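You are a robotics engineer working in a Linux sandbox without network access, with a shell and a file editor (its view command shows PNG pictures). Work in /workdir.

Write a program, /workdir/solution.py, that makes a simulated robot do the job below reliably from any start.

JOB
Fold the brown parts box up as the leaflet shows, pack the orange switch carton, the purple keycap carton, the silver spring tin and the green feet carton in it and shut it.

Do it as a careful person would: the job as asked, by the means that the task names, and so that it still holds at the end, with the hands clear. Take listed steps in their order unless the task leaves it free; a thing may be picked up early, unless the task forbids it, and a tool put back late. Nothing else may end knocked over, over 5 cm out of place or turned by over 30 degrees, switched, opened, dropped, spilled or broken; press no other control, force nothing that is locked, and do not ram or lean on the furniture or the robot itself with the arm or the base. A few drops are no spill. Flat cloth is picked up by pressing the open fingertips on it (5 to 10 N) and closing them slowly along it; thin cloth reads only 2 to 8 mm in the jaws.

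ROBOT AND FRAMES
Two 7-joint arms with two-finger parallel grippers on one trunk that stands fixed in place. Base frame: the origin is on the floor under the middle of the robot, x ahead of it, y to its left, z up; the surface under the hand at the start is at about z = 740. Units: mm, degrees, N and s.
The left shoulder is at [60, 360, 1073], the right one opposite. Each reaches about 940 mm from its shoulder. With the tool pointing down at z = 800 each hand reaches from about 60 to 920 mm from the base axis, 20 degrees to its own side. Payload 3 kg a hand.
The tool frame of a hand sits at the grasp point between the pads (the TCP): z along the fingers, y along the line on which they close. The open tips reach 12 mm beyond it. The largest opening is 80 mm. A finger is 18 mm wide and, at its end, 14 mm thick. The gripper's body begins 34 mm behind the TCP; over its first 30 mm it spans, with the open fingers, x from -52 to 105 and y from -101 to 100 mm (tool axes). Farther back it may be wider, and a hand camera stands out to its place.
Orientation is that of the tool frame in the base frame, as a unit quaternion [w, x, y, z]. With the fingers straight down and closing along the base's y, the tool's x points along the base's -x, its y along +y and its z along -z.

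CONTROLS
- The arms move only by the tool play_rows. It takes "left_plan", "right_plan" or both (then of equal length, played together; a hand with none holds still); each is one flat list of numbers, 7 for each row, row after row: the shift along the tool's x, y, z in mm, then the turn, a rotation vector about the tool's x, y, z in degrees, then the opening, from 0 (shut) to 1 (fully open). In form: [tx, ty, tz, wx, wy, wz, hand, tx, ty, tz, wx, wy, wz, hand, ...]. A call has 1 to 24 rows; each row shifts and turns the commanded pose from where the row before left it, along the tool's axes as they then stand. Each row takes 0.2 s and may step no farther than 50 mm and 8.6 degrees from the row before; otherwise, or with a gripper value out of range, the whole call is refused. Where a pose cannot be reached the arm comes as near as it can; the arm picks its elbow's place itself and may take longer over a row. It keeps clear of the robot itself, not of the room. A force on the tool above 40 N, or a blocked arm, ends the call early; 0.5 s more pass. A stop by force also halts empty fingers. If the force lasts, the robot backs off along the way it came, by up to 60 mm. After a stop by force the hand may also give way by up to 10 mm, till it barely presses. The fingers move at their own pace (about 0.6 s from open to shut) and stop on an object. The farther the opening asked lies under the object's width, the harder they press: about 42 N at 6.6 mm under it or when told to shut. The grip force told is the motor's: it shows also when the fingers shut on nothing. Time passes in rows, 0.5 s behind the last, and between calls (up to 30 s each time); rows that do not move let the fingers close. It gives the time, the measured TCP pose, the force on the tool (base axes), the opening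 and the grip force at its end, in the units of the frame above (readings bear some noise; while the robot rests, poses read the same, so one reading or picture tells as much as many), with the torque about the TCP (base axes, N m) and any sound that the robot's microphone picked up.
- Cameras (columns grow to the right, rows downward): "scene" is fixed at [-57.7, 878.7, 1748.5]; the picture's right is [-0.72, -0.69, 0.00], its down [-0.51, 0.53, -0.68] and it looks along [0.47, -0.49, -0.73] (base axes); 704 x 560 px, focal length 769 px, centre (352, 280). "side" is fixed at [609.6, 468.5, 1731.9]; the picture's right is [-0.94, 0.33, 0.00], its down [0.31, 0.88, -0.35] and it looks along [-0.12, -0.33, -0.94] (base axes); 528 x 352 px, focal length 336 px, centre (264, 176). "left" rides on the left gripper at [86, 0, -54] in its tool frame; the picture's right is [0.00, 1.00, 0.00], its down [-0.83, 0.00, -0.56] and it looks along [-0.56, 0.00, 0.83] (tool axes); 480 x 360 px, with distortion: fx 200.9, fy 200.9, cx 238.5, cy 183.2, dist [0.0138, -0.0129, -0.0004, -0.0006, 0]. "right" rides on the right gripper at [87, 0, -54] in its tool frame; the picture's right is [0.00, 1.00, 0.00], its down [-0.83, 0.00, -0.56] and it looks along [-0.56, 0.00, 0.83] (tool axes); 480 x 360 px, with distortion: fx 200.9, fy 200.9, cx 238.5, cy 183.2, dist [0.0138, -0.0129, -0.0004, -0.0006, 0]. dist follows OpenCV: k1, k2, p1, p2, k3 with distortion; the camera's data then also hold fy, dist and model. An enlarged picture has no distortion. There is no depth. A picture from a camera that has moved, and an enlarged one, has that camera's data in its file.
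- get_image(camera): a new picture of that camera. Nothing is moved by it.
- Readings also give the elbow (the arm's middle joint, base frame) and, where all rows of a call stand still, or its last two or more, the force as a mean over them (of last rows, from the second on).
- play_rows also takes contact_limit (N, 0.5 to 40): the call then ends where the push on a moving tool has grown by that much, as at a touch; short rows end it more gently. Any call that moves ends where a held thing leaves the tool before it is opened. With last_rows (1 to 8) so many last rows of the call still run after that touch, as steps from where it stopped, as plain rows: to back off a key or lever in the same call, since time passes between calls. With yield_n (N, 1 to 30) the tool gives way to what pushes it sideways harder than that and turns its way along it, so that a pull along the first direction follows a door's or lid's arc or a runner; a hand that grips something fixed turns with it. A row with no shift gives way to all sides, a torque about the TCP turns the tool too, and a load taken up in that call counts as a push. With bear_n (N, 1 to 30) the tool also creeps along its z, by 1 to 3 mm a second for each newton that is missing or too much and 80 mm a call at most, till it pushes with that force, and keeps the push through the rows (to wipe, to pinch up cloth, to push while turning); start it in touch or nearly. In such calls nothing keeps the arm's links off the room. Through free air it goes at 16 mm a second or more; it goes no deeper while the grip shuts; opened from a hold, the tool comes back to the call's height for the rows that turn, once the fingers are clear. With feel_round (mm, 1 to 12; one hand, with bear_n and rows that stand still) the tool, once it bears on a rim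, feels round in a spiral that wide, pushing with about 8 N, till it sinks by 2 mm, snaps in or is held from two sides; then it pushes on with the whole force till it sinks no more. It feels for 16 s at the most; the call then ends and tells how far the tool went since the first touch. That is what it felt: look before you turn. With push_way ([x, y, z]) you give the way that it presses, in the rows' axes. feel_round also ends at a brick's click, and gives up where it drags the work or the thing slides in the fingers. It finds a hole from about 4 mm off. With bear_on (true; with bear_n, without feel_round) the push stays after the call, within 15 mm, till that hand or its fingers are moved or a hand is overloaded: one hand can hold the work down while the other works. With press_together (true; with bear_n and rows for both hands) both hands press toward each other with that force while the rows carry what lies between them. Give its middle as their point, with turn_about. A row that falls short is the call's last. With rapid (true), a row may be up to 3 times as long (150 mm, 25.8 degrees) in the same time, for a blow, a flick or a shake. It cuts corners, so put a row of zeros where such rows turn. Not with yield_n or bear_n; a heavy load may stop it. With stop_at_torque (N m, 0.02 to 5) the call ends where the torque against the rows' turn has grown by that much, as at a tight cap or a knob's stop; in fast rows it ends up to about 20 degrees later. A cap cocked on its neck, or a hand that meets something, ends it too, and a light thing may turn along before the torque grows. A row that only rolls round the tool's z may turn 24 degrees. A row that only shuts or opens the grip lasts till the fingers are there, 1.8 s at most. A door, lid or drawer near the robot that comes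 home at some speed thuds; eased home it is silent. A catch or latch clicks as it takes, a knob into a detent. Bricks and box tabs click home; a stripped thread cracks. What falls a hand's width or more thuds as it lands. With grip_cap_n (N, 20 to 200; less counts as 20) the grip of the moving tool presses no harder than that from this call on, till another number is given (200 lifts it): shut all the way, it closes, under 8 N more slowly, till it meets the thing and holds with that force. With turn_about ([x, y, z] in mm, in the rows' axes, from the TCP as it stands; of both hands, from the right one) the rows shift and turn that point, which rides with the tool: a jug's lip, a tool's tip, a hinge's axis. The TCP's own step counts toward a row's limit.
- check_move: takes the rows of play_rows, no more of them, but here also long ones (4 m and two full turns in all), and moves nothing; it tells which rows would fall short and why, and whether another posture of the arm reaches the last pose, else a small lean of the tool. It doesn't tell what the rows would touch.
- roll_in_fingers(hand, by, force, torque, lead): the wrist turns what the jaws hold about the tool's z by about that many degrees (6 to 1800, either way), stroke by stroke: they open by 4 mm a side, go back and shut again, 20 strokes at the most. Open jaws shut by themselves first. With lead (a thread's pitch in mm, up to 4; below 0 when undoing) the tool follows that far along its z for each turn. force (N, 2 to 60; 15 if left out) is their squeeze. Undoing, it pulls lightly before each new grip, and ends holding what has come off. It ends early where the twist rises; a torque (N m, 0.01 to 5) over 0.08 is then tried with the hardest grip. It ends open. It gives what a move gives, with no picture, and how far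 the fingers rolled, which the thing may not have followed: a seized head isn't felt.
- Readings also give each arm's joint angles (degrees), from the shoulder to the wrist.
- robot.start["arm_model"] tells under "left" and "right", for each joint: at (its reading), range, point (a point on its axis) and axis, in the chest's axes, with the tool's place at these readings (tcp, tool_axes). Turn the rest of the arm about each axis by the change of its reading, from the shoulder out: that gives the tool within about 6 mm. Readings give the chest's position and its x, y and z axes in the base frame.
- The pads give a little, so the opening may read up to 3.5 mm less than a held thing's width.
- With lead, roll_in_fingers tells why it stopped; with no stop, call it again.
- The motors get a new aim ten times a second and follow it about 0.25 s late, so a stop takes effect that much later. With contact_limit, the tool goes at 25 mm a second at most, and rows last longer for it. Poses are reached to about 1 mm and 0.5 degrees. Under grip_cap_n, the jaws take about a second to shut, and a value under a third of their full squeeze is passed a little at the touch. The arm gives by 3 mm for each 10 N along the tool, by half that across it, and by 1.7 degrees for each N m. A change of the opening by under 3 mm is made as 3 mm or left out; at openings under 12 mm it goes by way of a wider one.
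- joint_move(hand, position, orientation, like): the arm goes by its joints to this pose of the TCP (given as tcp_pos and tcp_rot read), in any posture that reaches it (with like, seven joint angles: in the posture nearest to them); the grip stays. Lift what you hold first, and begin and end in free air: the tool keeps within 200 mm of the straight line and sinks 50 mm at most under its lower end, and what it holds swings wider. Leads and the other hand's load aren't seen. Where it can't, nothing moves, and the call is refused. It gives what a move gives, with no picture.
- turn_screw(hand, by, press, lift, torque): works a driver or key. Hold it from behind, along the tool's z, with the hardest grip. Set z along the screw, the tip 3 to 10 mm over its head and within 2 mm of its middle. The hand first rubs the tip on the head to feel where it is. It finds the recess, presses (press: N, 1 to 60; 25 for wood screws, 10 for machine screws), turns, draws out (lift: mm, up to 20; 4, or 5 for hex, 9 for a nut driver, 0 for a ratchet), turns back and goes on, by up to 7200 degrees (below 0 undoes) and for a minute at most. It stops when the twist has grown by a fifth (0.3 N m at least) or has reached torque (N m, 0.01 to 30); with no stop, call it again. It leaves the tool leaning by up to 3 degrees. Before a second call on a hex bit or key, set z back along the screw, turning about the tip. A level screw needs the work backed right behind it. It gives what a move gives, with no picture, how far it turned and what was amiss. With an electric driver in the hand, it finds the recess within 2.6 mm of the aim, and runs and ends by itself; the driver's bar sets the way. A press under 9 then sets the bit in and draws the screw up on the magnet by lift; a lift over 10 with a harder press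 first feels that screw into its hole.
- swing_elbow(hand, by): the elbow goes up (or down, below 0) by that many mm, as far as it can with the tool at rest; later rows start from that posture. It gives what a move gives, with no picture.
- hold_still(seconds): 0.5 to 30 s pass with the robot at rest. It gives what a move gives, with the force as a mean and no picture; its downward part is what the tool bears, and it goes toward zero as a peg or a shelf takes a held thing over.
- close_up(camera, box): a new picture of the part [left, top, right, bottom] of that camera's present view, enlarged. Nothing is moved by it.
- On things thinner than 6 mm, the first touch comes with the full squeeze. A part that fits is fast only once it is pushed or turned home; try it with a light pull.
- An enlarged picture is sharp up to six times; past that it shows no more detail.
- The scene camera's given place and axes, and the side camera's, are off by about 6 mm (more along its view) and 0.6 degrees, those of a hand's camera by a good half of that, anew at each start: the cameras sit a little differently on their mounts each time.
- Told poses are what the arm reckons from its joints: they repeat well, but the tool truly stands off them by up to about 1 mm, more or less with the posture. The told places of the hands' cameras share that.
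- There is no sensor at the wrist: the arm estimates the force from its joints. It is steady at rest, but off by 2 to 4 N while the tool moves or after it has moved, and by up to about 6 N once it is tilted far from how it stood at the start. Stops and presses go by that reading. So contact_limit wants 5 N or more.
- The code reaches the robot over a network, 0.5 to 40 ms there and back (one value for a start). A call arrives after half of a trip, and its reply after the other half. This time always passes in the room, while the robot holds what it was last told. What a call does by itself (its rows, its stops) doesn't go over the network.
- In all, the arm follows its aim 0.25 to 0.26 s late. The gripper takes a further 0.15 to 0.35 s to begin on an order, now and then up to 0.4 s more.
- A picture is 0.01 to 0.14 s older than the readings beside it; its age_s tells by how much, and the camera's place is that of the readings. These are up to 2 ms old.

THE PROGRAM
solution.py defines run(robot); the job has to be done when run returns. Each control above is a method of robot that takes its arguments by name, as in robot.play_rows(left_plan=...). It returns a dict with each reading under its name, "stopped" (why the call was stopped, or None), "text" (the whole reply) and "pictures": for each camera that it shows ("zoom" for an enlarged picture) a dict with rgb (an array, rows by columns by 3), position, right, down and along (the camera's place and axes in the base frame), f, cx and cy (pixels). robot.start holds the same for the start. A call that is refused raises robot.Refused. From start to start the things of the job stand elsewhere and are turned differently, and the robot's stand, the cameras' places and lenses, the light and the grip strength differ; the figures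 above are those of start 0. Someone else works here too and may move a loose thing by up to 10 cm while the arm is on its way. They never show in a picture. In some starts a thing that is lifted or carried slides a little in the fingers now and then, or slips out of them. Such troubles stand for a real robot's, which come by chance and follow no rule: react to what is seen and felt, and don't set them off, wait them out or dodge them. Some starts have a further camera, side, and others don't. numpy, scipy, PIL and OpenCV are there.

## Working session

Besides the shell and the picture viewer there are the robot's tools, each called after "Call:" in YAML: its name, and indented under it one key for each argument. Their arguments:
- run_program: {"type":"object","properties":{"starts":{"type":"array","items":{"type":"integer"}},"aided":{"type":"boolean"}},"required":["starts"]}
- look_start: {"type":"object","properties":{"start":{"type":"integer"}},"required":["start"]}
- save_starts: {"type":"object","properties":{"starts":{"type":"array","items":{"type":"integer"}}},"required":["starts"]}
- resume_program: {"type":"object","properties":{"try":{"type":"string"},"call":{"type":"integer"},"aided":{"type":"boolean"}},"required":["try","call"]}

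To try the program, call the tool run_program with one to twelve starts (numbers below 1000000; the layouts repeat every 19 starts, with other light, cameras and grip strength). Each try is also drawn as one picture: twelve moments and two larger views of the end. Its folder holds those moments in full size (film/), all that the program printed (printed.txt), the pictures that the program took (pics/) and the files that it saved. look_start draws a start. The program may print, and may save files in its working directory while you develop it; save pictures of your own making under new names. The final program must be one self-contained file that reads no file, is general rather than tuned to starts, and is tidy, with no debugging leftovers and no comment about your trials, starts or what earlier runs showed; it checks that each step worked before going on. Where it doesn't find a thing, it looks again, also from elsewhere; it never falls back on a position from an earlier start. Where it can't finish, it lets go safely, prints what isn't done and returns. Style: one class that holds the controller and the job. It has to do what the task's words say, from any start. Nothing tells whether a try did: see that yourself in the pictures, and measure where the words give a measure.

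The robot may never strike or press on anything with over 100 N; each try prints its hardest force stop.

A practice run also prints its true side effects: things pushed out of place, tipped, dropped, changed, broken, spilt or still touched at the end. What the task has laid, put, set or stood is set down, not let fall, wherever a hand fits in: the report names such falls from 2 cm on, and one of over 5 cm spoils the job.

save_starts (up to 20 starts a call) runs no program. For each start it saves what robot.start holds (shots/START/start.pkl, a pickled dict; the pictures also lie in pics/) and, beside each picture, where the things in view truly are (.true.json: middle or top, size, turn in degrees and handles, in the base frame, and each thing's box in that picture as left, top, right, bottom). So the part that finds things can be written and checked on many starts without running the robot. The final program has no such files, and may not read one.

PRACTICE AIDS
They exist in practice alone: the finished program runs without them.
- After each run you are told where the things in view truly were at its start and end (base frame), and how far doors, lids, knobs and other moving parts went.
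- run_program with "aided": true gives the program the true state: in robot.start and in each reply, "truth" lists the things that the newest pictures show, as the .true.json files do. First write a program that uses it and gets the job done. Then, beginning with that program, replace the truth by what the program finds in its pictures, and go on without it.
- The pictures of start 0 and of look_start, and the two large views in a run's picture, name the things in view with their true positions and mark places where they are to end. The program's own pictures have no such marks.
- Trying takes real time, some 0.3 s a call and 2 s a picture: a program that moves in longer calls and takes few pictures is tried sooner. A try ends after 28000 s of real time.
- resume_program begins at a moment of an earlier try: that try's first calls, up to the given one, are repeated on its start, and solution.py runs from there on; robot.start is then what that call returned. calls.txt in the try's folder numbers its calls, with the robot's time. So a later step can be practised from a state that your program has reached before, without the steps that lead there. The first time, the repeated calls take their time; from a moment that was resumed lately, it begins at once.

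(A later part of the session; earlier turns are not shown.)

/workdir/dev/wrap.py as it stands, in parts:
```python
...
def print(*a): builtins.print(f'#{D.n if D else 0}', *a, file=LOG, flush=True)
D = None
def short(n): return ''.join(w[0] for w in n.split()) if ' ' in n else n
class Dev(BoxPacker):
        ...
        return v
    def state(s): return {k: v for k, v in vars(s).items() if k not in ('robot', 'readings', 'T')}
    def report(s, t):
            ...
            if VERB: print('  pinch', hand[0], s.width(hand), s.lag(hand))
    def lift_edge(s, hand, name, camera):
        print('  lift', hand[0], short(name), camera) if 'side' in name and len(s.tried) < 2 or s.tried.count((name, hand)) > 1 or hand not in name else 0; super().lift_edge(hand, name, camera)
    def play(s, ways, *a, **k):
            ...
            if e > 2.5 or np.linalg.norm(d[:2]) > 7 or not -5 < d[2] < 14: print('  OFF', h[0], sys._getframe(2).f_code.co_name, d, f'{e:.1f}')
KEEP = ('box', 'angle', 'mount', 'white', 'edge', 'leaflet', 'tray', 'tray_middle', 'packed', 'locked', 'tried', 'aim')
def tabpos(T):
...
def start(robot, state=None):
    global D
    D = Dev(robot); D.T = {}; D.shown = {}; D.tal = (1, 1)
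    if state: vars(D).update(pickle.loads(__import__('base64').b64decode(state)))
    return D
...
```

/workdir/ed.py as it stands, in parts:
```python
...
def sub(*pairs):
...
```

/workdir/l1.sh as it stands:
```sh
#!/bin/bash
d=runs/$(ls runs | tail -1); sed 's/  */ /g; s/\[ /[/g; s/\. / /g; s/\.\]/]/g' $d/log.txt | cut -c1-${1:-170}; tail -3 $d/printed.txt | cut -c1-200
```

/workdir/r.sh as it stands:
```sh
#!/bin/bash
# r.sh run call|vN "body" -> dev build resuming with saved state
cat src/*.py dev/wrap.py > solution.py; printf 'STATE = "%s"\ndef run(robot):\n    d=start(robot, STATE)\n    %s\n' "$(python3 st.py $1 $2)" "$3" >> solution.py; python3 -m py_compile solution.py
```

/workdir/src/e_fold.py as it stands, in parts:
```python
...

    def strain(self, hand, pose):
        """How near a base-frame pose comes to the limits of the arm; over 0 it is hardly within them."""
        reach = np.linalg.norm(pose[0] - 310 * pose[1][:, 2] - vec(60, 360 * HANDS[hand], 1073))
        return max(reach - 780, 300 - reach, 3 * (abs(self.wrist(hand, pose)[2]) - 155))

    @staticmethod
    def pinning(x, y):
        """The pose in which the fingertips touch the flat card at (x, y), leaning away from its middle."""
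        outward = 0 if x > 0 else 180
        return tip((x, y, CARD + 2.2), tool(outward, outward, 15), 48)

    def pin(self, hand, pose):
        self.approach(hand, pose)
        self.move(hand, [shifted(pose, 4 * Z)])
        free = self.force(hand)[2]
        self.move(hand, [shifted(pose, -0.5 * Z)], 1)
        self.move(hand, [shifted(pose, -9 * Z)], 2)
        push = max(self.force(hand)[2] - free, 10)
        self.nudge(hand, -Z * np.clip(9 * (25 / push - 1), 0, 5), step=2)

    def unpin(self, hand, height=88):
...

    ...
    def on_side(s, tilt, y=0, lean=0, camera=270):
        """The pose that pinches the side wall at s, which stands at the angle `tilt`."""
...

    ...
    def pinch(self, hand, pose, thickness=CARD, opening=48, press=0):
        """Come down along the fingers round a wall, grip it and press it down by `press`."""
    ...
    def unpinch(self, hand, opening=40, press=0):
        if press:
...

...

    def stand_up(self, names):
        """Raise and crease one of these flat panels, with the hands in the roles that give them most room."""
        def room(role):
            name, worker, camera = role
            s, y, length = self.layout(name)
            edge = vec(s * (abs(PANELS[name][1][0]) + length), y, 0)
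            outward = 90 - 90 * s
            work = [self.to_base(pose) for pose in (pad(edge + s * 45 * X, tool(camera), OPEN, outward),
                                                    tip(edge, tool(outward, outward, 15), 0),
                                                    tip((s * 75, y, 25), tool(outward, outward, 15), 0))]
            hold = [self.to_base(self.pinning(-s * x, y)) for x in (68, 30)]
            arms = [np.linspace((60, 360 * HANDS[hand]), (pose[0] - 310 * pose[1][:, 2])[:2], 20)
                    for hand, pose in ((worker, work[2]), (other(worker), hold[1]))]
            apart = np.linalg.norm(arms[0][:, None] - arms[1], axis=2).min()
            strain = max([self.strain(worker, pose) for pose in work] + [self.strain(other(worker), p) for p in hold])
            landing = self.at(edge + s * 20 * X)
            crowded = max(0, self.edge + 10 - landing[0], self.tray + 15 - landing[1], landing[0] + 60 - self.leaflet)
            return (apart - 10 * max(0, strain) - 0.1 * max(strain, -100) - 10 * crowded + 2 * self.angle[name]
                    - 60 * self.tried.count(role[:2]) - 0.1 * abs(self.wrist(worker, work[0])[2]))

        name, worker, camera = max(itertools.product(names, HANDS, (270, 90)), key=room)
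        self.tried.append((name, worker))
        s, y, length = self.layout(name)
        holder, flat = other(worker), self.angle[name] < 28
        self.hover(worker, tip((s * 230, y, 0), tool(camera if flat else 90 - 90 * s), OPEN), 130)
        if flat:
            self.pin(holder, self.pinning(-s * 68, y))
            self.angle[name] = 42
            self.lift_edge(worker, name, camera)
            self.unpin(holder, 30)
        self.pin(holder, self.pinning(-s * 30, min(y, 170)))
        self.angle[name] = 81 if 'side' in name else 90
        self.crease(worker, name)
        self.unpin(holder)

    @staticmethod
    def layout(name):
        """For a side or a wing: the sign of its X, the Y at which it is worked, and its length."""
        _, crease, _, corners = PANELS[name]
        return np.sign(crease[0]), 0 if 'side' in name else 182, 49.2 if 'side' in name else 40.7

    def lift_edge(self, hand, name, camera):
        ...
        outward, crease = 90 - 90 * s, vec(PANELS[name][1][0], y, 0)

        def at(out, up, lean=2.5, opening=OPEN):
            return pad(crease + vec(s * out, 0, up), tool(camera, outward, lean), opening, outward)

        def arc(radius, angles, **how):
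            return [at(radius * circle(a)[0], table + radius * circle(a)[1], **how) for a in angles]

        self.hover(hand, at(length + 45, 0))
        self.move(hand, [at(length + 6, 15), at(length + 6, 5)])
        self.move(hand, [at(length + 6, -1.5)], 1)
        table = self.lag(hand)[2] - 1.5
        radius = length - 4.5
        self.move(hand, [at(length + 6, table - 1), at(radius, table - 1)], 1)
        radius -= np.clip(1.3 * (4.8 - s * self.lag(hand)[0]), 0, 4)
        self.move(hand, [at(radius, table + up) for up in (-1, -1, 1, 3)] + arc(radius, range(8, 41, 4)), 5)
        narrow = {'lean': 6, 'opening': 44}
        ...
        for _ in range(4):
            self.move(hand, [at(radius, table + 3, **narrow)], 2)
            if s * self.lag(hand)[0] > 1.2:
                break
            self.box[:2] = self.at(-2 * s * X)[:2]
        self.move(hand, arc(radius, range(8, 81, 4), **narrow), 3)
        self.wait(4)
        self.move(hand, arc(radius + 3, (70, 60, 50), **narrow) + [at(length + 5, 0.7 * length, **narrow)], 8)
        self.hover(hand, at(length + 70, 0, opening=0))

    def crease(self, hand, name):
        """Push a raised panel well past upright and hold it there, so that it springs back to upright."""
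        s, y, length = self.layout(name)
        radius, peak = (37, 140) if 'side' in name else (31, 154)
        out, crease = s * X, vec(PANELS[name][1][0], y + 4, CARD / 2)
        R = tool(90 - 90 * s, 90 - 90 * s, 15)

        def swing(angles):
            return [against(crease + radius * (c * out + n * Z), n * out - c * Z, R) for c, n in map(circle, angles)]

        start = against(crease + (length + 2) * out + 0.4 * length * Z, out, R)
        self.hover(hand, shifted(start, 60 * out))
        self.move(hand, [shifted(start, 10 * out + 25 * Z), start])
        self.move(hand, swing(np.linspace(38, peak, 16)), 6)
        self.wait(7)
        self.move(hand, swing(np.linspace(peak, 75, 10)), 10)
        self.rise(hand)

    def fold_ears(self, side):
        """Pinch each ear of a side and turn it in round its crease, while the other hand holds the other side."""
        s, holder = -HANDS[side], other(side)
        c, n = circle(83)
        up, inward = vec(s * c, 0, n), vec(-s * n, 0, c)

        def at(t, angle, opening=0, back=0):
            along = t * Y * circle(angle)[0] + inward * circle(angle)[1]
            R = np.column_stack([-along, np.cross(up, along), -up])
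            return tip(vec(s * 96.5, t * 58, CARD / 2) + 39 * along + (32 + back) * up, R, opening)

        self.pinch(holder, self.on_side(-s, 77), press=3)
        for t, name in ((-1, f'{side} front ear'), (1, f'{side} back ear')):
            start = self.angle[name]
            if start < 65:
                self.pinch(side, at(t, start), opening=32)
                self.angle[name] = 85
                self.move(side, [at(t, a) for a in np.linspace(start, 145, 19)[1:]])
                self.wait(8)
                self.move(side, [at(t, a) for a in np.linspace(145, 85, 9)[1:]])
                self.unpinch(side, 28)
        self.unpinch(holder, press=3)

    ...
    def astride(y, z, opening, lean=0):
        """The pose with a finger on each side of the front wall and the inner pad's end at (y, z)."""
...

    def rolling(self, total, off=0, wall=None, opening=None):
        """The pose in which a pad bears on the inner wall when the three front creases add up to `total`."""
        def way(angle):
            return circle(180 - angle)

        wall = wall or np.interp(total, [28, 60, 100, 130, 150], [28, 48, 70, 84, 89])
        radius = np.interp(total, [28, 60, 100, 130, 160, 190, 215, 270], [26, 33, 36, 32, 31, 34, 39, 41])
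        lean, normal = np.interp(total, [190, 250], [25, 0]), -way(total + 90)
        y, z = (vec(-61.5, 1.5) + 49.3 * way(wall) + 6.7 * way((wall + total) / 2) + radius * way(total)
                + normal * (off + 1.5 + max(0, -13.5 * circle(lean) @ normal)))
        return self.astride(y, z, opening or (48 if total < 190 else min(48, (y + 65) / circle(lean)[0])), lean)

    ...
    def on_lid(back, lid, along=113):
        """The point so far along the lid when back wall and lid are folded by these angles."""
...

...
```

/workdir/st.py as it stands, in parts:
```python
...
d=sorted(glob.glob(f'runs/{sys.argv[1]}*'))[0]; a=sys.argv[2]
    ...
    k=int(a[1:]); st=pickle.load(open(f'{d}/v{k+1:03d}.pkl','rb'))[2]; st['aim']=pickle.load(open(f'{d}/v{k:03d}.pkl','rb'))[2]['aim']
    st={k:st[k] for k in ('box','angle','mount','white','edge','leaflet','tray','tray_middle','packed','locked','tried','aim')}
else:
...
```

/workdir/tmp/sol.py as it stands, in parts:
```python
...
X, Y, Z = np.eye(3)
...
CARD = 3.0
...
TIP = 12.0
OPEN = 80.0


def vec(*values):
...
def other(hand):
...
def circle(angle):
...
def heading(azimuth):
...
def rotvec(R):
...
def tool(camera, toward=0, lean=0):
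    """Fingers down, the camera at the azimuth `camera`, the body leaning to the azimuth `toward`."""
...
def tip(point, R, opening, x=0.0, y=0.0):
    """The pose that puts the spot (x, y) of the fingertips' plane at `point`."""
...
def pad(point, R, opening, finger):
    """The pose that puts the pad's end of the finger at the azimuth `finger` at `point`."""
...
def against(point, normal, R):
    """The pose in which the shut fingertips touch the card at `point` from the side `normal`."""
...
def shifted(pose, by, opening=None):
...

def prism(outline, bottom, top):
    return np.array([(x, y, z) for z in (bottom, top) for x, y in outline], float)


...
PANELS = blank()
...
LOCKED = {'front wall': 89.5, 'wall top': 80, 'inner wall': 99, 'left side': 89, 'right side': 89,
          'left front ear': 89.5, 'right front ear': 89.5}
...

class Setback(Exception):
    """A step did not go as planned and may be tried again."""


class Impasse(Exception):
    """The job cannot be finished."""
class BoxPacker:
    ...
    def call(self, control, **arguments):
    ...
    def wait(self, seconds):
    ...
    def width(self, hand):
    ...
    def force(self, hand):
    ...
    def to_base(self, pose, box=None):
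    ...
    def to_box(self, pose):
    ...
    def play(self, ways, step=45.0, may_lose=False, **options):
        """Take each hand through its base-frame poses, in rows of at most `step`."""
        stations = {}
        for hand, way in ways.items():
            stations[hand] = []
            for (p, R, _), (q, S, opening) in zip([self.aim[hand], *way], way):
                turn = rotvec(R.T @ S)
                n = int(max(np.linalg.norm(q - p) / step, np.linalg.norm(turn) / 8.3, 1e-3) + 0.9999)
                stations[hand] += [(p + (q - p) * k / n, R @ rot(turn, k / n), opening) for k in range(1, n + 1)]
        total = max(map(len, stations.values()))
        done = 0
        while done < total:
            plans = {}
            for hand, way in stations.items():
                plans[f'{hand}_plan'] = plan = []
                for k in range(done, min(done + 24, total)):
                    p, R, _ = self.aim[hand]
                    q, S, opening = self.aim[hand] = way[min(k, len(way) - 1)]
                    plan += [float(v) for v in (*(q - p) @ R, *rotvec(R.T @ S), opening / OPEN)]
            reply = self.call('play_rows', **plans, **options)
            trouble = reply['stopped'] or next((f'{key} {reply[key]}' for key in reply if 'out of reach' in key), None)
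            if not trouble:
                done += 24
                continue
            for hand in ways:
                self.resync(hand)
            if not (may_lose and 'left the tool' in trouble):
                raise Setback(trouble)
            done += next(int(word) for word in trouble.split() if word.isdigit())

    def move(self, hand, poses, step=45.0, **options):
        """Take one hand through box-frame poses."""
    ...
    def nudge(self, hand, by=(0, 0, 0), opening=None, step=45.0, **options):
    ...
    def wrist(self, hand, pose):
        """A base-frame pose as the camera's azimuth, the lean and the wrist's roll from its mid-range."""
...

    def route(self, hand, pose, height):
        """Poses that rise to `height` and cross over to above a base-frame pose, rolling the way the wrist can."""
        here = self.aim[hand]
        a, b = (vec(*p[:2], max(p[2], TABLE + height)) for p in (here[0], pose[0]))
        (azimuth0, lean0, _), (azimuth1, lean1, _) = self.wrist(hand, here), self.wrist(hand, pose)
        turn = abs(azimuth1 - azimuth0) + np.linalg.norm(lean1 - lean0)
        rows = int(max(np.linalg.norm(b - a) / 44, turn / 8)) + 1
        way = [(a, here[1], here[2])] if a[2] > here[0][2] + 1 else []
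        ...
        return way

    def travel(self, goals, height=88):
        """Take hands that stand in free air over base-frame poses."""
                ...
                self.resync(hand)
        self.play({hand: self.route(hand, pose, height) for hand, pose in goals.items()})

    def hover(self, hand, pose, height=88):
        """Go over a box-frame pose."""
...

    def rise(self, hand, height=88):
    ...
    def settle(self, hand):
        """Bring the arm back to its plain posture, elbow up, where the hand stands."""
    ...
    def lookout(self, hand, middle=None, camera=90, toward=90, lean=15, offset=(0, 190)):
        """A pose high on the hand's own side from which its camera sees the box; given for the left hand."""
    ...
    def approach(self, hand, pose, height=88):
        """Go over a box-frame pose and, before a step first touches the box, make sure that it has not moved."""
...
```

```bash
cd /workdir
cat ed.py; python3 - <<'E'
from ed import sub
import re
s=open('src/e_fold.py').read()
a=s.index("    def strain("); b=s.index("    def pin(self")
s=s[:a]+'''    @staticmethod
    def reach(hand, pose):
        """How far the wrist is from the shoulder in a base-frame pose; the arm is straight at 719."""
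        along = pose[1][:, 2]
        back = vec(60, 360 * HANDS[hand], 1073) - pose[0] + WRIST * along
        return np.hypot(np.linalg.norm(np.cross(back, along)) - 88, back @ along)

    def strain(self, hand, pose, nearest=250):
        """How near a base-frame pose comes to the limits of the arm; over 0 it is hardly within them."""
        reach = self.reach(hand, pose)
        return max(reach - 700, nearest - reach, 3 * (abs(self.wrist(hand, pose)[2]) - 155))

'''+s[b:]
s=s.replace("np.clip(9 * (25 / push - 1), 0, 5)","np.clip(9 * (23 / push - 1), 0, 5)")
a=s.index("    def stand_up("); b=s.index("    def fold_ears(")
s=s[:a]+'''    def stand_up(self, names):
        """Raise and crease one of these flat panels, with the hands in the roles that give them most room."""
        first = max(self.angle.values()) < 60
        stances = [(0, 0), *[(slant, y) for slant in (60, -60) for y in (0, 35, -35)] * first]
        roles = [Role(name, worker, camera, slant, y if 'side' in name else 182) for name in names
                 for worker in HANDS for camera in (270, 90) for slant, y in stances]
        roles = sorted((role for role in roles if self.room(role) > -1000), key=self.room, reverse=True)
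        role = next((role for role in roles if self.can_play(self.rehearsal(role))), None)
        if role is None:
            raise Impasse(f'the arms cannot get at the {" or the ".join(names)}')
        self.tried.append(role)
        holder = other(role.worker)
        self.hover(role.worker, self.waiting(role), 130)
        if self.angle[role.name] < 28:
            self.pin(holder, self.pinning(role, 68))
            self.angle[role.name] = 42
            self.lift_edge(role)
            self.unpin(holder, 30)
        self.pin(holder, self.pinning(role, 30))
        self.angle[role.name] = 81 if 'side' in role.name else 90
        self.crease(role)
        self.unpin(holder)

    def rehearsal(self, role):
        """The chief poses of raising a panel in order, each with its hand."""
        worker, holder = role.worker, other(role.worker)
        moves = [(worker, shifted(self.waiting(role), 118 * Z))]
        if self.angle[role.name] < 28:
            clear = shifted(self.on_edge(role, role.length + 45, 0), 76 * Z)
            moves += [(holder, shifted(self.pinning(role, 68), 70 * Z)), (holder, self.pinning(role, 68)),
                      (worker, clear), (worker, self.on_edge(role, role.length + 6, 0)),
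                      (worker, self.on_edge(role, 0, 45, 6, 44)), (worker, clear)]
        return moves + [(holder, self.pinning(role, 30)), (worker, shifted(self.beside(role, 40), 56 * Z)),
                        (worker, self.beside(role)), (worker, self.on_face(role, 160)),
                        (worker, shifted(self.on_face(role, 75), 40 * Z))]

    def room(self, role):
        """How well a role suits: arms apart and well within their limits, a free table, not tried in vain."""
        moves = [(hand, self.to_base(pose)) for hand, pose in self.rehearsal(role)]
        last = dict(moves[:-1])
        arms = [np.linspace((60, 360 * side), (last[hand][0] - WRIST * last[hand][1][:, 2])[:2], 20)
                for hand, side in HANDS.items()]
        apart = np.linalg.norm(arms[0][:, None] - arms[1], axis=2).min()
        strain = max(self.strain(hand, pose, 330) for hand, pose in moves)
        landing = self.at(self.on_edge(role, role.length + 60, 0)[0])
        crowded = max(0, self.edge + 10 - landing[0], self.tray + 15 - landing[1], landing[0] + 60 - self.leaflet)
        astray = 'side' in role.name and abs(self.pinning(role, 68)[0][1]) > 40
        repeats = sum(1 + (tried[:2] == role[:2]) + (tried == role) for tried in self.tried if tried.name == role.name)
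        return (apart - 3 * max(0, strain) - 0.1 * max(strain, -100) - 10 * crowded + 2 * self.angle[role.name]
                - 25 * repeats - 0.3 * abs(role.slant) - 0.3 * abs(role.y) - 2000 * astray
                - 0.1 * abs(self.wrist(*moves[0])[2]))

    def waiting(self, role):
        return tip((role.sign * 210, role.y, 0), tool(role.camera if self.angle[role.name] < 28 else role.outward), OPEN)

    @staticmethod
    def pinning(role, x):
        """The pose in which the holder's fingertips touch the flat card, x from its middle on the far side."""
        away = role.outward + 180 + role.slant
        y = min(role.y, 170) if x < 50 else role.y
        spot = vec(-role.sign * (55 if role.slant else x), y + 30 * heading(away)[1], CARD + 2.2)
        return tip(spot, tool(away, away, 15), 48)

    @staticmethod
    def on_edge(role, out, up, lean=2.5, opening=OPEN):
        """The pose in which the worker's outer pad is so far out from the panel's crease and so high."""
        return pad(role.crease + vec(role.sign * out, 0, up), tool(role.camera, role.outward, lean), opening, role.outward)

    @staticmethod
    def on_face(role, angle):
        """The pose in which the worker's shut fingers push on the outside of the panel at this angle."""
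        out, (c, n) = heading(role.outward), circle(angle)
        spot = role.crease + vec(0, 4, CARD / 2) + (37 if 'side' in role.name else 31) * (c * out + n * Z)
        return against(spot, n * out - c * Z, tool(role.outward, role.outward, 15))

    @staticmethod
    def beside(role, off=0):
        """The pose in which the worker's shut fingers stand just under the edge of the half-raised panel."""
        spot = role.crease + vec(role.sign * (role.length + 2 + off), 4, CARD / 2 + 0.4 * role.length)
        return against(spot, heading(role.outward), tool(role.outward, role.outward, 15))

    def lift_edge(self, role):
        """Press a pad against the edge of a flat panel and carry the edge up round its crease, twice."""
        hand, s, length, at = role.worker, role.sign, role.length, partial(self.on_edge, role)

        def arc(radius, angles, **how):
            return [at(radius * circle(a)[0], table + radius * circle(a)[1], **how) for a in angles]

'''+s[s.index("        self.hover(hand, at(length + 45, 0))"):s.index("    def crease(self")].replace("at(length + 70, 0, opening=0)","at(length + 45, 0, opening=0)")+'''    def crease(self, role):
        """Push a raised panel well past upright and hold it there, so that it springs back to upright."""
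        hand, peak = role.worker, 140 if 'side' in role.name else 154
        self.hover(hand, self.beside(role, 40))
        self.move(hand, [shifted(self.beside(role, 10), 25 * Z), self.beside(role)])
        self.move(hand, [self.on_face(role, angle) for angle in np.linspace(38, peak, 16)], 6)
        self.wait(7)
        self.move(hand, [self.on_face(role, angle) for angle in np.linspace(peak, 75, 10)], 10)
        self.rise(hand)

'''+s[b:]
a=s.index("    def rolling("); b=s.index("    @staticmethod\n    def on_lid(")
s=s[:a]+'''    def rolling(self, total, wall, off=0, opening=None):
        """The pose in which a pad bears on the inner wall when the three front creases add up to `total`."""
        def way(angle):
            return circle(180 - angle)

        radius = np.interp(total, [28, 60, 100, 130, 160, 190, 215, 270], [26, 33, 36, 32, 31, 34, 39, 41])
        lean, normal = np.interp(total, [190, 250], [25, 0]), -way(total + 90)
        y, z = (vec(-61.5, 1.5) + 49.3 * way(wall) + 6.7 * way((wall + total) / 2) + radius * way(total)
                + normal * (off + 1.5 + max(0, -13.5 * circle(lean) @ normal)))
        return self.astride(y, z, opening or (48 if total < 190 else min(48, (y + 65) / circle(lean)[0])), lean)

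    def lock_front_wall(self):
        """Roll front wall, wall top and inner wall over the ears with one finger, then press the tabs home."""
        wall = self.angle['front wall']
        bent = min(wall + self.angle['wall top'] + self.angle['inner wall'], 225)
        if bent < 55:
            wall = bent = 28
            entry = [self.astride(y, 32, 48, 25) for y in (-180, -160)]
        else:
            entry = [self.rolling(bent, wall, off, 68) for off in (25, 12, 3)]
        totals = np.arange(max(bent, 40), 246, 5)
        upright = np.clip(bent + 2 * (89 - wall), bent + 10, max(200, bent + 20))
        walls = 89 - (89 - wall) * np.clip((upright - totals) / (upright - bent), 0, 1) ** 1.35
        self.pinch('left', self.on_side(-1, 88, y=10, lean=30), press=3)
        self.approach('right', entry[0], 88 if bent < 55 else 100)
        self.angle.update(LOCKED)
        self.move('right', entry, 45 if bent < 55 else 10)
        self.move('right', list(map(self.rolling, totals, walls)), 5, may_lose=True)
        if any(self.press_tabs() for _ in range(3)):
            self.locked = LOCKED
            self.move('right', [self.astride(-44, 14, 28)], 4, may_lose=True)
        else:
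            self.move('right', [self.rolling(total, 89, 12, OPEN) for total in range(245, 184, -15)], 8, may_lose=True)
        self.unpinch('left', press=3)
        self.hover('left', self.to_box(self.lookout('left')))
        self.rise('right')

    def press_tabs(self):
        """Squeeze the double wall upright, ease the grip so that the pads can slide, and bear down on its top."""
        self.clicks = 0
        for spot in ((-40, 9, 26), (-43, 6, 22), (-58, 4, 0)):
            self.move('right', [self.astride(*spot)] * 4, 3, may_lose=True)
        self.nudge('right', opening=max(0, self.width('right') - 1.2), may_lose=True)
        for _ in range(8):
            self.nudge('right', -2 * Z, step=1, may_lose=True)
            if self.force('right')[2] > 26:
                break
        return self.clicks > 0

'''+s[b:]
open('src/e_fold.py','w').write(s)

sub("OPEN = 80.0\n","OPEN = 80.0\nWRIST = 207.0\n")
sub('''class Setback(Exception):''','''class Role(namedtuple('Role', 'name worker camera slant y')):
    """How a side or a wing is raised: by which hand, turned which way, the other hand's slant, and at which Y."""

    @property
    def crease(self):
        return vec(PANELS[self.name][1][0], self.y, 0)

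    @property
    def sign(self):
        return np.sign(self.crease[0])

    @property
    def outward(self):
        return PANELS[self.name][2]

    @property
    def length(self):
        return 49.2 if 'side' in self.name else 40.7


class Setback(Exception):''')
sub('''    def route(self, hand, pose, height):
        """Poses that rise to `height` and cross over to above a base-frame pose, rolling the way the wrist can."""
        here = self.aim[hand]
''','''    def route(self, hand, here, pose, height):
        """Poses that rise to `height` and cross over to above a base-frame pose, rolling the way the wrist can."""
''')
sub("self.route(hand, pose, height) for","self.route(hand, self.aim[hand], pose, height) for")
sub('''    def hover(self, hand''','''    def can_play(self, moves):
        """Whether the robot could take its hands, one at a time, through these (hand, box-frame pose)."""
        here = dict(self.aim)
        plans = {hand: [] for hand in HANDS}
        for hand, pose in moves:
            way = self.route(hand, here[hand], self.to_base(pose), 0)
            for station in [way[len(way) // 2]] * (len(way) > 8) + way[-1:]:
                plans[hand] += row(here[hand], station)
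                plans[other(hand)] += row(here[other(hand)], here[other(hand)])
                here[hand] = station
        reply = self.call('check_move', left_plan=plans['left'], right_plan=plans['right'])
        return reply

    def hover(self, hand''')
sub('''                    p, R, _ = self.aim[hand]
                    q, S, opening = self.aim[hand] = way[min(k, len(way) - 1)]
                    plan += [float(v) for v in (*(q - p) @ R, *rotvec(R.T @ S), opening / OPEN)]
''','''                    station = way[min(k, len(way) - 1)]
                    plan += row(self.aim[hand], station)
                    self.aim[hand] = station
''')
sub('''def prism(''','''def row(start, end):
    """The row of a plan that leads from one pose to the next."""
    (p, R, _), (q, S, opening) = start, end
    return [float(v) for v in (*(q - p) @ R, *rotvec(R.T @ S), opening / OPEN)]


def prism(''')
sub('''    def lift_edge(s, hand, name, camera):
        print('  lift', hand[0], short(name), camera) if 'side' in name and len(s.tried) < 2 or s.tried.count((name, hand)) > 1 or hand not in name else 0; super().lift_edge(hand, name, camera)''','''    def lift_edge(s, r):
        print('  lift', r.worker[0], short(r.name), *r[2:]) if len(s.tried) < 2 or [t.name for t in s.tried].count(r.name) > 1 or r.worker not in r.name else 0; super().lift_edge(r)''')
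sub("KEEP = ('box', 'angle', 'mount', 'white', 'edge', 'leaflet', 'tray', 'tray_middle', 'packed', 'locked', 'tried', 'aim')","KEEP = ('box', 'angle', 'mount', 'white', 'edge', 'leaflet', 'tray', 'tray_middle', 'packed', 'locked', 'aim')")
sub("if k not in ('robot', 'readings', 'T')}","if k not in ('robot', 'readings', 'T', 'tried')}")
sub("    if state: vars(D).update(pickle.loads(__import__('base64').b64decode(state)))","    if state: vars(D).update(pickle.loads(__import__('base64').b64decode(state))); D.tried = []")
E
sed -i "s/'locked','tried','aim'/'locked','aim'/" st.py
./r.sh 083_start2 15 "import time
    for r in (Role('left side','left',90,0,0),Role('right side','right',270,-60,-35),Role('right side','left',90,0,0)):
        t=time.time(); x=d.can_play(d.rehearsal(r)); print(r,time.time()-t,{k:v for k,v in x.items() if k!='truth'})"
```

```text
import glob
def sub(*pairs):
    for old,new in zip(pairs[::2],pairs[1::2]):
        hits=[f for f in sorted(glob.glob('/workdir/src/*.py'))+['/workdir/dev/wrap.py'] if old in open(f).read()]
        assert len(hits)==1 and open(hits[0]).read().count(old)==1,(len(hits),old)
        s=open(hits[0]).read(); open(hits[0],'w').write(s.replace(old,new))
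```

Call:
resume_program:
  try: "083_start2"
  call: 15

```text
start 2: the program ran to its end; ended at 22 s after 3 calls; force stops 0; side effects: none; picture: runs/087_start2/film.png
truly, at the start (base frame, mm): brown parts box middle [544.0, 262.0, 741.0], turned -35.0 degrees; orange switch carton middle [584.0, -211.0, 754.0], turned 143.0 degrees; brown parts box inside top [545.0, 263.0, 743.0], turned -35.0 degrees; purple keycap carton middle [561.0, -91.0, 753.0], turned 136.0 degrees; silver spring tin middle [637.0, -156.0, 753.0], turned 140.0 degrees; green feet carton middle [508.0, -146.0, 753.0], turned 146.0 degrees; brown parts box front wall middle [494.0, 191.0, 741.0], turned to -0.0 degrees (shut 90.0, open 0.0); brown parts box wall top middle [478.0, 168.0, 741.0], turned to -0.0 degrees (shut 90.0, open 0.0); brown parts box inner wall middle [463.0, 146.0, 741.0], turned to -0.0 degrees (shut 90.0, open 0.0); brown parts box left front ear middle [394.0, 259.0, 741.0], turned to -0.0 degrees (shut 90.0, open 0.0); brown parts box right front ear middle [593.0, 121.0, 741.0], turned to -0.0 degrees (shut 90.0, open 0.0); brown parts box left side middle [444.0, 331.0, 741.0], turned to 0.0 degrees (shut 90.0, open 0.0); brown parts box right side middle [643.0, 192.0, 741.0], turned to 0.0 degrees (shut 90.0, open 0.0); brown parts box back wall middle [593.0, 333.0, 741.0], turned to -0.0 degrees (shut 90.0, open 0.0); brown parts box left back ear middle [494.0, 401.0, 741.0], turned to 0.0 degrees (shut 90.0, open 0.0); blue order tray middle [574.0, -153.0, 746.0], turned 140.0 degrees
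truly, at the end (base frame, mm): brown parts box middle [544.0, 262.0, 741.0], turned -35.0 degrees; orange switch carton middle [584.0, -211.0, 754.0], turned 143.0 degrees; brown parts box inside top [545.0, 263.0, 743.0], turned -35.0 degrees; purple keycap carton middle [561.0, -91.0, 753.0], turned 136.0 degrees; silver spring tin middle [637.0, -156.0, 753.0], turned 140.0 degrees; green feet carton middle [508.0, -146.0, 753.0], turned 146.0 degrees; brown parts box right front ear middle [593.0, 121.0, 741.0], turned to -0.0 degrees (shut 90.0, open 0.0); brown parts box left lid wing middle [551.0, 464.0, 741.0], turned to 0.0 degrees (shut 90.0, open 0.0); brown parts box lid middle [640.0, 399.0, 741.0], turned to -0.0 degrees (shut 90.0, open 0.0); brown parts box right side middle [643.0, 192.0, 741.0], turned to 0.0 degrees (shut 90.0, open 0.0); brown parts box left back ear middle [494.0, 401.0, 741.0], turned to 0.0 degrees (shut 90.0, open 0.0); brown parts box front wall middle [494.0, 191.0, 741.0], turned to -0.0 degrees (shut 90.0, open 0.0); brown parts box lid flap middle [683.0, 462.0, 741.0], turned to 0.0 degrees (shut 90.0, open 0.0); brown parts box back wall middle [593.0, 333.0, 741.0], turned to -0.0 degrees (shut 90.0, open 0.0); brown parts box wall top middle [478.0, 168.0, 741.0], turned to -0.0 degrees (shut 90.0, open 0.0); brown parts box inner wall middle [463.0, 146.0, 741.0], turned to -0.0 degrees (shut 90.0, open 0.0)
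truly, parts that move: brown parts box front wall turns from 90 (shut) to 0 (open) degrees: -0 at the start, -0 to -0 on the way, -0 at the end; brown parts box wall top turns from 90 (shut) to 0 (open) degrees: -0 at the start, -0 to -0 on the way, -0 at the end; brown parts box inner wall turns from 90 (shut) to 0 (open) degrees: -0 at the start, -0 to -0 on the way, -0 at the end; brown parts box left front ear turns from 90 (shut) to 0 (open) degrees: -0 at the start, -0 to -0 on the way, -0 at the end; brown parts box right front ear turns from 90 (shut) to 0 (open) degrees: -0 at the start, -0 to -0 on the way, -0 at the end; brown parts box left side turns from 90 (shut) to 0 (open) degrees: 0 at the start, 0 to 0 on the way, 0 at the end; brown parts box right side turns from 90 (shut) to 0 (open) degrees: 0 at the start, 0 to 0 on the way, 0 at the end; brown parts box back wall turns from 90 (shut) to 0 (open) degrees: -0 at the start, -0 to -0 on the way, -0 at the end
```

```bash
cd /workdir; ./l1.sh 1500
```

```text
#1 KEY [('left hand would fall short', 'row 14 (row 14: the arm would meet the other arm; short by 35.0 mm and 0.0 degrees; another posture of the arm reaches the last pose)'), ('right hand would fall short', 'row 5, 6, 7, 8, 9 (row 5: the arm is stretched; short by 12.0 mm and 0.0 degrees; another posture of the arm reaches the last pose)')]
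#1 Role(name='left side', worker='left', camera=90, slant=0, y=0) 0.5601599216461182 {'stopped': None, 'text': 'left hand would fall short: row 14 (row 14: the arm would meet the other arm; short by 35.0 mm and 0.0 degrees; another posture of the arm reaches the last pose)\nright hand would fall short: row 5, 6, 7, 8, 9 (row 5: the arm is stretched; short by 12.0 mm and 0.0 degrees; another posture of the arm reaches the last pose)', 'left hand would fall short': 'row 14 (row 14: the arm would meet the other arm; short by 35.0 mm and 0.0 degrees; another posture of the arm reaches the last pose)', 'right hand would fall short': 'row 5, 6, 7, 8, 9 (row 5: the arm is stretched; short by 12.0 mm and 0.0 degrees; another posture of the arm reaches the last pose)', 'pictures': {}}
#2 Role(name='right side', worker='right', camera=270, slant=-60, y=-35) 0.3264584541320801 {'stopped': None, 'text': 'right hand would fall short: row 12 (row 12: the arm is stretched; short by 4.0 mm and 5.0 degrees; another posture of the arm reaches the last pose)', 'right hand would fall short': 'row 12 (row 12: the arm is stretched; short by 4.0 mm and 5.0 degrees; another posture of the arm reaches the last pose)', 'pictures': {}}
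#3 Role(name='right side', worker='left', camera=90, slant=0, y=0) 0.5752949714660645 {'stopped': None, 'text': 'left hand would fall short: row 2, 3, 7 (row 2: the arm would meet the other arm; short by 105.0 mm and 19.0 degrees; no clear posture reaches the last pose from here; it does with the tool turned by [-24.0, 17.0, 8.0] degrees about the base axes)\nright hand would fall short: row 3 (row 3: the arm would meet the other arm; short by 117.0 mm and 108.0 degrees; another posture of the arm reaches the last pose)', 'left hand would fall short': 'row 2, 3, 7 (row 2: the arm would meet the other arm; short by 105.0 mm and 19.0 degrees; no clear posture reaches the last pose from here; it does with the tool turned by [-24.0, 17.0, 8.0] degrees about the base axes)', 'right hand would fall short': 'row 3 (row 3: the arm would meet the other arm; short by 117.0 mm and 108.0 degrees; another posture of the arm reaches the last pose)', 'pictures': {}}
```

```bash
cd /workdir; python3 - <<'E'
from ed import sub
sub("        return reply\n\n    def hover","        return not any('fall short' in key for key in reply)\n\n    def hover")
sub('''    def stand_aside(self, hand):
        self.travel({hand: self.lookout(hand, (450, 220), offset=(0, 370))}, 130)''','''    def aside(self, hand):
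        return self.lookout(hand, (450, 220), offset=(0, 370))

    def stand_aside(self, hand):
        self.travel({hand: self.aside(hand)}, 130)''')
sub("        moves = [(worker, shifted(self.waiting(role), 118 * Z))]","        moves = [(holder, self.to_box(self.aside(holder))), (worker, shifted(self.waiting(role), 118 * Z))]")
sub("self.wrist(*moves[0])[2]","self.wrist(*moves[1])[2]")
sub("        self.hover(role.worker, self.waiting(role), 130)","        self.stand_aside(holder)\n        self.hover(role.worker, self.waiting(role), 130)")
sub('''        first = max(self.angle.values()) < 60
        stances = [(0, 0), *[(slant, y) for slant in (60, -60) for y in (0, 35, -35)] * first]
        roles = [Role(name, worker, camera, slant, y if 'side' in name else 182) for name in names
                 for worker in HANDS for camera in (270, 90) for slant, y in stances]
        roles = sorted((role for role in roles if self.room(role) > -1000), key=self.room, reverse=True)
        role = next((role for role in roles if self.can_play(self.rehearsal(role))), None)
''','''        role = next((role for role in self.roles(names) if self.can_play(self.rehearsal(role))), None)
''')
sub('''    def rehearsal(self, role):''','''    def roles(self, names):
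        """The ways to raise these panels, the best first. The holder can only slant while nothing stands."""
        stances = [(0, 0)]
        if max(self.angle.values()) < 60:
            stances += [(slant, y) for slant in (60, -60) for y in (0, 35, -35)]
        roles = [Role(name, worker, camera, slant, y if 'side' in name else 182) for name in names
                 for worker in HANDS for camera in (270, 90) for slant, y in stances]
        roles = [role for role in roles if not role.slant or abs(self.pinning(role, 68)[0][1]) < 40]
        return sorted(roles, key=self.room, reverse=True)

    def rehearsal(self, role):''')
sub('''        astray = 'side' in role.name and abs(self.pinning(role, 68)[0][1]) > 40
''','')
sub(''' - 0.3 * abs(role.y) - 2000 * astray
                - 0.1''',''' - 0.3 * abs(role.y) - 0.1''')
E
cat > tmp/body1.txt <<'E'
import re; d.edge,d.leaflet,d.tray=200,1100,-200; d.keys=('left hand would fall short','right hand would fall short')
    for k,b in enumerate([(546,277,-4),(487,188,44),(544,262,-35),(557,257,-7),(554,134,-78),(642,201,-47),(581,241,57),(555,113,-99),(525,262,-41),(470,262,-133),(512,193,0),(491,319,23),(597,182,-14),(464,283,-43),(526,215,-62),(456,42,-15),(435,203,-80),(484,248,44),(544,266,169)]):
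        d.box=vec(*b); d.travel({h:d.lookout(h) for h in HANDS},130); [d.settle(h) for h in HANDS]; out=[]; n=0
        for i,r in enumerate(d.roles(['left side','right side'])[:16]):
            for key in d.keys: d.readings.pop(key,0)
            ok=d.can_play(d.rehearsal(r)); n+=ok
            why=' '.join(key[0]+re.sub(r'.*\(row (\d+): (.*?); short by (\d+).*',lambda m:m[1]+('K' if 'meet' in m[2] else 'S' if 'stret' in m[2] else 'J')+m[3],d.readings[key]) for key in d.keys if key in d.readings)
            if ok or i<3: out.append(f"{i}:{r.name[0].upper()}{r.worker[0]}{r.camera},{r.slant},{r.y}={d.room(r):.0f} {why or 'OK'}")
            if n==2: break
        print(k,' | '.join(out))
E
./r.sh 083_start2 15 "$(cat tmp/body1.txt)"
```

```text
(no output)
```

Call:
resume_program:
  try: "083_start2"
  call: 15

```text
start 2: the program ran to its end; ended at 110 s after 125 calls; force stops 0; side effects: none; picture: runs/088_start2/film.png
truly, at the start (base frame, mm): brown parts box middle [544.0, 262.0, 741.0], turned -35.0 degrees; orange switch carton middle [584.0, -211.0, 754.0], turned 143.0 degrees; brown parts box inside top [545.0, 263.0, 743.0], turned -35.0 degrees; purple keycap carton middle [561.0, -91.0, 753.0], turned 136.0 degrees; silver spring tin middle [637.0, -156.0, 753.0], turned 140.0 degrees; green feet carton middle [508.0, -146.0, 753.0], turned 146.0 degrees; brown parts box front wall middle [494.0, 191.0, 741.0], turned to -0.0 degrees (shut 90.0, open 0.0); brown parts box wall top middle [478.0, 168.0, 741.0], turned to -0.0 degrees (shut 90.0, open 0.0); brown parts box inner wall middle [463.0, 146.0, 741.0], turned to -0.0 degrees (shut 90.0, open 0.0); brown parts box left front ear middle [394.0, 259.0,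 741.0], turned to -0.0 degrees (shut 90.0, open 0.0); brown parts box right front ear middle [593.0, 121.0, 741.0], turned to -0.0 degrees (shut 90.0, open 0.0); brown parts box left side middle [444.0, 331.0, 741.0], turned to 0.0 degrees (shut 90.0, open 0.0); brown parts box right side middle [643.0, 192.0, 741.0], turned to 0.0 degrees (shut 90.0, open 0.0); brown parts box back wall middle [593.0, 333.0, 741.0], turned to -0.0 degrees (shut 90.0, open 0.0); brown parts box left back ear middle [494.0, 401.0, 741.0], turned to 0.0 degrees (shut 90.0, open 0.0); blue order tray middle [574.0, -153.0, 746.0], turned 140.0 degrees
truly, at the end (base frame, mm): brown parts box middle [544.0, 262.0, 741.0], turned -35.0 degrees; orange switch carton middle [584.0, -211.0, 754.0], turned 143.0 degrees; brown parts box inside top [545.0, 263.0, 743.0], turned -35.0 degrees; purple keycap carton middle [561.0, -91.0, 753.0], turned 136.0 degrees; silver spring tin middle [637.0, -156.0, 753.0], turned 140.0 degrees; green feet carton middle [508.0, -146.0, 753.0], turned 146.0 degrees; brown parts box left back ear middle [494.0, 401.0, 741.0], turned to 0.0 degrees (shut 90.0, open 0.0); brown parts box left lid wing middle [551.0, 464.0, 741.0], turned to 0.0 degrees (shut 90.0, open 0.0); brown parts box back wall middle [593.0, 333.0, 741.0], turned to -0.0 degrees (shut 90.0, open 0.0); brown parts box lid middle [640.0, 399.0, 741.0], turned to -0.0 degrees (shut 90.0, open 0.0); brown parts box right front ear middle [593.0, 121.0, 741.0], turned to -0.0 degrees (shut 90.0, open 0.0); brown parts box left side middle [444.0, 331.0, 741.0], turned to 0.0 degrees (shut 90.0, open 0.0); brown parts box inner wall middle [463.0, 146.0, 741.0], turned to -0.0 degrees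 (shut 90.0, open 0.0); brown parts box wall top middle [478.0, 168.0, 741.0], turned to -0.0 degrees (shut 90.0, open 0.0); brown parts box lid flap middle [683.0, 462.0, 741.0], turned to 0.0 degrees (shut 90.0, open 0.0); brown parts box front wall middle [494.0, 191.0, 741.0], turned to -0.0 degrees (shut 90.0, open 0.0)
truly, parts that move: brown parts box front wall turns from 90 (shut) to 0 (open) degrees: -0 at the start, -0 to -0 on the way, -0 at the end; brown parts box wall top turns from 90 (shut) to 0 (open) degrees: -0 at the start, -0 to -0 on the way, -0 at the end; brown parts box inner wall turns from 90 (shut) to 0 (open) degrees: -0 at the start, -0 to -0 on the way, -0 at the end; brown parts box left front ear turns from 90 (shut) to 0 (open) degrees: -0 at the start, -0 to -0 on the way, -0 at the end; brown parts box right front ear turns from 90 (shut) to 0 (open) degrees: -0 at the start, -0 to -0 on the way, -0 at the end; brown parts box left side turns from 90 (shut) to 0 (open) degrees: 0 at the start, 0 to 0 on the way, 0 at the end; brown parts box right side turns from 90 (shut) to 0 (open) degrees: 0 at the start, 0 to 0 on the way, 0 at the end; brown parts box back wall turns from 90 (shut) to 0 (open) degrees: -0 at the start, -0 to -0 on the way, -0 at the end
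```

```bash
cd /workdir; ./l1.sh 250
```

```text
#4 KEY [('every row is in reach', '')]
#5 0 0:Rl90,60,0=73 e | 1:Rl270,60,0=63 e
#11 1 0:Rl90,60,0=193 e | 1:Lr270,60,0=184 r6K7 | 2:Rl90,60,35=180 e
#24 2 0:Rr270,-60,-35=108 r11S4 | 1:Rr90,-60,-35=95 r12S6 | 2:Rr270,0,0=21 r2S18 | 6:Rl90,60,0=-14 e | 9:Rl270,60,0=-20 e
#29 3 0:Rl90,60,0=70 e | 1:Rl270,60,0=61 e
#34 4 0:Rr270,0,0=206 e | 1:Ll270,0,0=201 e
#39 5 0:Ll270,-60,0=191 e | 1:Ll90,-60,0=190 e
#46 6 0:Rl90,60,0=197 e | 1:Lr270,60,0=194 r6K6 | 2:Lr90,60,0=187 r8K30 | 3:Rl90,60,35=185 e
#51 7 0:Rr270,0,0=205 e | 1:Rr90,0,0=204 e
#56 8 0:Rr270,-60,-35=184 e | 1:Rr90,-60,-35=173 e
#63 9 0:Ll270,60,0=182 e | 1:Rr90,60,35=174 r5K4 | 2:Rr90,60,0=173 r7K19 | 3:Ll270,60,-35=167 e
#68 10 0:Rl90,60,0=113 e | 1:Rl270,60,0=100 e
#75 11 0:Rl90,60,0=131 e | 1:Lr270,60,-35=115 r7K13 | 2:Lr270,60,0=111 r7K12 | 3:Rl90,60,35=109 e
#94 12 0:Lr270,60,-35=49 r8K41 | 1:Lr270,60,0=46 r8K38 | 2:Lr270,0,0=13 r8K33 | 14:Ll90,-60,35=-117 e
#99 13 0:Rr270,-60,0=132 e | 1:Rr90,-60,0=122 e
#104 14 0:Rr270,-60,0=199 e | 1:Rr270,0,0=191 e
#109 15 0:Rr270,-60,-35=172 e | 1:Rr270,-60,0=162 e
#114 16 0:Rr270,-60,0=191 e | 1:Rr90,-60,0=188 e
#120 17 0:Rl90,60,0=185 e | 1:Lr270,60,0=173 r5K7 | 2:Rl90,60,35=170 e
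#125 18 0:Ll270,60,0=52 e | 1:Ll90,60,0=43 e
```

```bash
cd /workdir; python3 - <<'E'
from ed import sub
sub("shifted(self.beside(role, 40), 56 * Z)","shifted(self.beside(role, 10), 56 * Z)")
sub("self.hover(hand, self.beside(role, 40))","self.hover(hand, self.beside(role, 10))")
sub("role.sign * 210","role.sign * 195")
s=open('tmp/body1.txt').read()
import re
s=re.sub(r"enumerate\(\[\(546.*\]\):","enumerate([(544,262,-35),(597,182,-14),(490,200,-90),(570,200,-90)]+[tuple(int(v) for v in b) for b in np.random.default_rng(1).uniform((440,60,-180),(630,310,180),(22,3))]):",s)
s=s.replace("if n==2","if n==1").replace("if ok or i<3","if ok or i<1").replace("print(k,","print(b,").replace(";  d.keys","; d.keys").replace("d.keys=(","K=(").replace("in d.keys","in K").replace("import re;","import re; d.keys=('every row is in reach','left hand would fall short','right hand would fall short');")
open('tmp/body1.txt','w').write(s)
E
./r.sh 083_start2 15 "$(cat tmp/body1.txt)"
```

```text
(no output)
```

Call:
resume_program:
  try: "083_start2"
  call: 15

```text
start 2: the program ran to its end; ended at 139 s after 108 calls; force stops 0; side effects: none; picture: runs/089_start2/film.png
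truly, at the start (base frame, mm): brown parts box middle [544.0, 262.0, 741.0], turned -35.0 degrees; orange switch carton middle [584.0, -211.0, 754.0], turned 143.0 degrees; brown parts box inside top [545.0, 263.0, 743.0], turned -35.0 degrees; purple keycap carton middle [561.0, -91.0, 753.0], turned 136.0 degrees; silver spring tin middle [637.0, -156.0, 753.0], turned 140.0 degrees; green feet carton middle [508.0, -146.0, 753.0], turned 146.0 degrees; brown parts box front wall middle [494.0, 191.0, 741.0], turned to -0.0 degrees (shut 90.0, open 0.0); brown parts box wall top middle [478.0, 168.0, 741.0], turned to -0.0 degrees (shut 90.0, open 0.0); brown parts box inner wall middle [463.0, 146.0, 741.0], turned to -0.0 degrees (shut 90.0, open 0.0); brown parts box left front ear middle [394.0, 259.0, 741.0], turned to -0.0 degrees (shut 90.0, open 0.0); brown parts box right front ear middle [593.0, 121.0, 741.0], turned to -0.0 degrees (shut 90.0, open 0.0); brown parts box left side middle [444.0, 331.0, 741.0], turned to 0.0 degrees (shut 90.0, open 0.0); brown parts box right side middle [643.0, 192.0, 741.0], turned to 0.0 degrees (shut 90.0, open 0.0); brown parts box back wall middle [593.0, 333.0, 741.0], turned to -0.0 degrees (shut 90.0, open 0.0); brown parts box left back ear middle [494.0, 401.0, 741.0], turned to 0.0 degrees (shut 90.0, open 0.0); blue order tray middle [574.0, -153.0, 746.0], turned 140.0 degrees
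truly, at the end (base frame, mm): brown parts box middle [544.0, 262.0, 741.0], turned -35.0 degrees; orange switch carton middle [584.0, -211.0, 754.0], turned 143.0 degrees; brown parts box inside top [545.0, 263.0, 743.0], turned -35.0 degrees; purple keycap carton middle [561.0, -91.0, 753.0], turned 136.0 degrees; silver spring tin middle [637.0, -156.0, 753.0], turned 140.0 degrees; green feet carton middle [508.0, -146.0, 753.0], turned 146.0 degrees; brown parts box right front ear middle [593.0, 121.0, 741.0], turned to -0.0 degrees (shut 90.0, open 0.0); brown parts box lid flap middle [683.0, 462.0, 741.0], turned to 0.0 degrees (shut 90.0, open 0.0); brown parts box left lid wing middle [551.0, 464.0, 741.0], turned to 0.0 degrees (shut 90.0, open 0.0); brown parts box lid middle [640.0, 399.0, 741.0], turned to -0.0 degrees (shut 90.0, open 0.0); brown parts box right side middle [643.0, 192.0, 741.0], turned to 0.0 degrees (shut 90.0, open 0.0); brown parts box back wall middle [593.0, 333.0, 741.0], turned to -0.0 degrees (shut 90.0, open 0.0); brown parts box left back ear middle [494.0, 401.0, 741.0], turned to 0.0 degrees (shut 90.0, open 0.0); brown parts box front wall middle [494.0, 191.0, 741.0], turned to -0.0 degrees (shut 90.0, open 0.0); brown parts box wall top middle [478.0, 168.0, 741.0], turned to -0.0 degrees (shut 90.0, open 0.0); brown parts box inner wall middle [463.0, 146.0, 741.0], turned to -0.0 degrees (shut 90.0, open 0.0)
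truly, parts that move: brown parts box front wall turns from 90 (shut) to 0 (open) degrees: -0 at the start, -0 to -0 on the way, -0 at the end; brown parts box wall top turns from 90 (shut) to 0 (open) degrees: -0 at the start, -0 to -0 on the way, -0 at the end; brown parts box inner wall turns from 90 (shut) to 0 (open) degrees: -0 at the start, -0 to -0 on the way, -0 at the end; brown parts box left front ear turns from 90 (shut) to 0 (open) degrees: -0 at the start, -0 to -0 on the way, -0 at the end; brown parts box right front ear turns from 90 (shut) to 0 (open) degrees: -0 at the start, -0 to -0 on the way, -0 at the end; brown parts box left side turns from 90 (shut) to 0 (open) degrees: 0 at the start, 0 to 0 on the way, 0 at the end; brown parts box right side turns from 90 (shut) to 0 (open) degrees: 0 at the start, 0 to 0 on the way, 0 at the end; brown parts box back wall turns from 90 (shut) to 0 (open) degrees: -0 at the start, -0 to -0 on the way, -0 at the end
```

```bash
cd /workdir; ./l1.sh 250
```

```text
#4 (544, 262, -35) 0:Rr270,-60,-35=134 OK
#8 (597, 182, -14) 0:Rl90,60,0=57 OK
#12 (490, 200, -90) 0:Ll270,0,0=203 OK
#16 (570, 200, -90) 0:Rr270,0,0=206 OK
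#21 (537, 297, -128) 0:Rr90,60,0=184 r6K15 | 1:Ll270,60,0=183 OK
#25 (620, 137, -27) 0:Ll90,-60,35=120 OK
#29 (597, 162, 17) 0:Rl90,60,0=153 OK
#33 (445, 248, 13) 0:Rl90,60,0=131 OK
#37 (502, 257, -70) 0:Rr270,-60,0=197 OK
#41 (526, 93, -34) 0:Rr270,-60,0=200 OK
#45 (478, 125, 90) 0:Lr90,0,0=200 OK
#49 (493, 181, 173) 0:Ll270,60,0=94 OK
#53 (622, 241, 14) 0:Rl90,60,0=128 OK
#57 (492, 100, 169) 0:Lr90,-60,35=174 OK
#61 (538, 88, 44) 0:Rl90,60,0=198 OK
#68 (587, 213, 150) 0:Lr90,-60,35=80 r2S4 | 3:Ll270,60,0=7 OK
#72 (447, 192, -14) 0:Rl90,60,0=83 OK
#76 (451, 220, 126) 0:Lr90,-60,0=158 OK
#80 (552, 125, 122) 0:Lr90,0,0=205 OK
#84 (536, 187, 91) 0:Lr90,0,0=204 OK
#88 (468, 264, 65) 0:Rl90,60,0=199 OK
#92 (589, 107, 108) 0:Lr90,0,0=209 OK
#96 (476, 80, 127) 0:Lr90,-60,0=200 OK
#100 (603, 279, -10) 0:Rl90,60,0=52 OK
#104 (492, 61, 52) 0:Rl90,60,0=199 OK
#108 (576, 268, -78) 0:Ll270,0,0=203 OK
```

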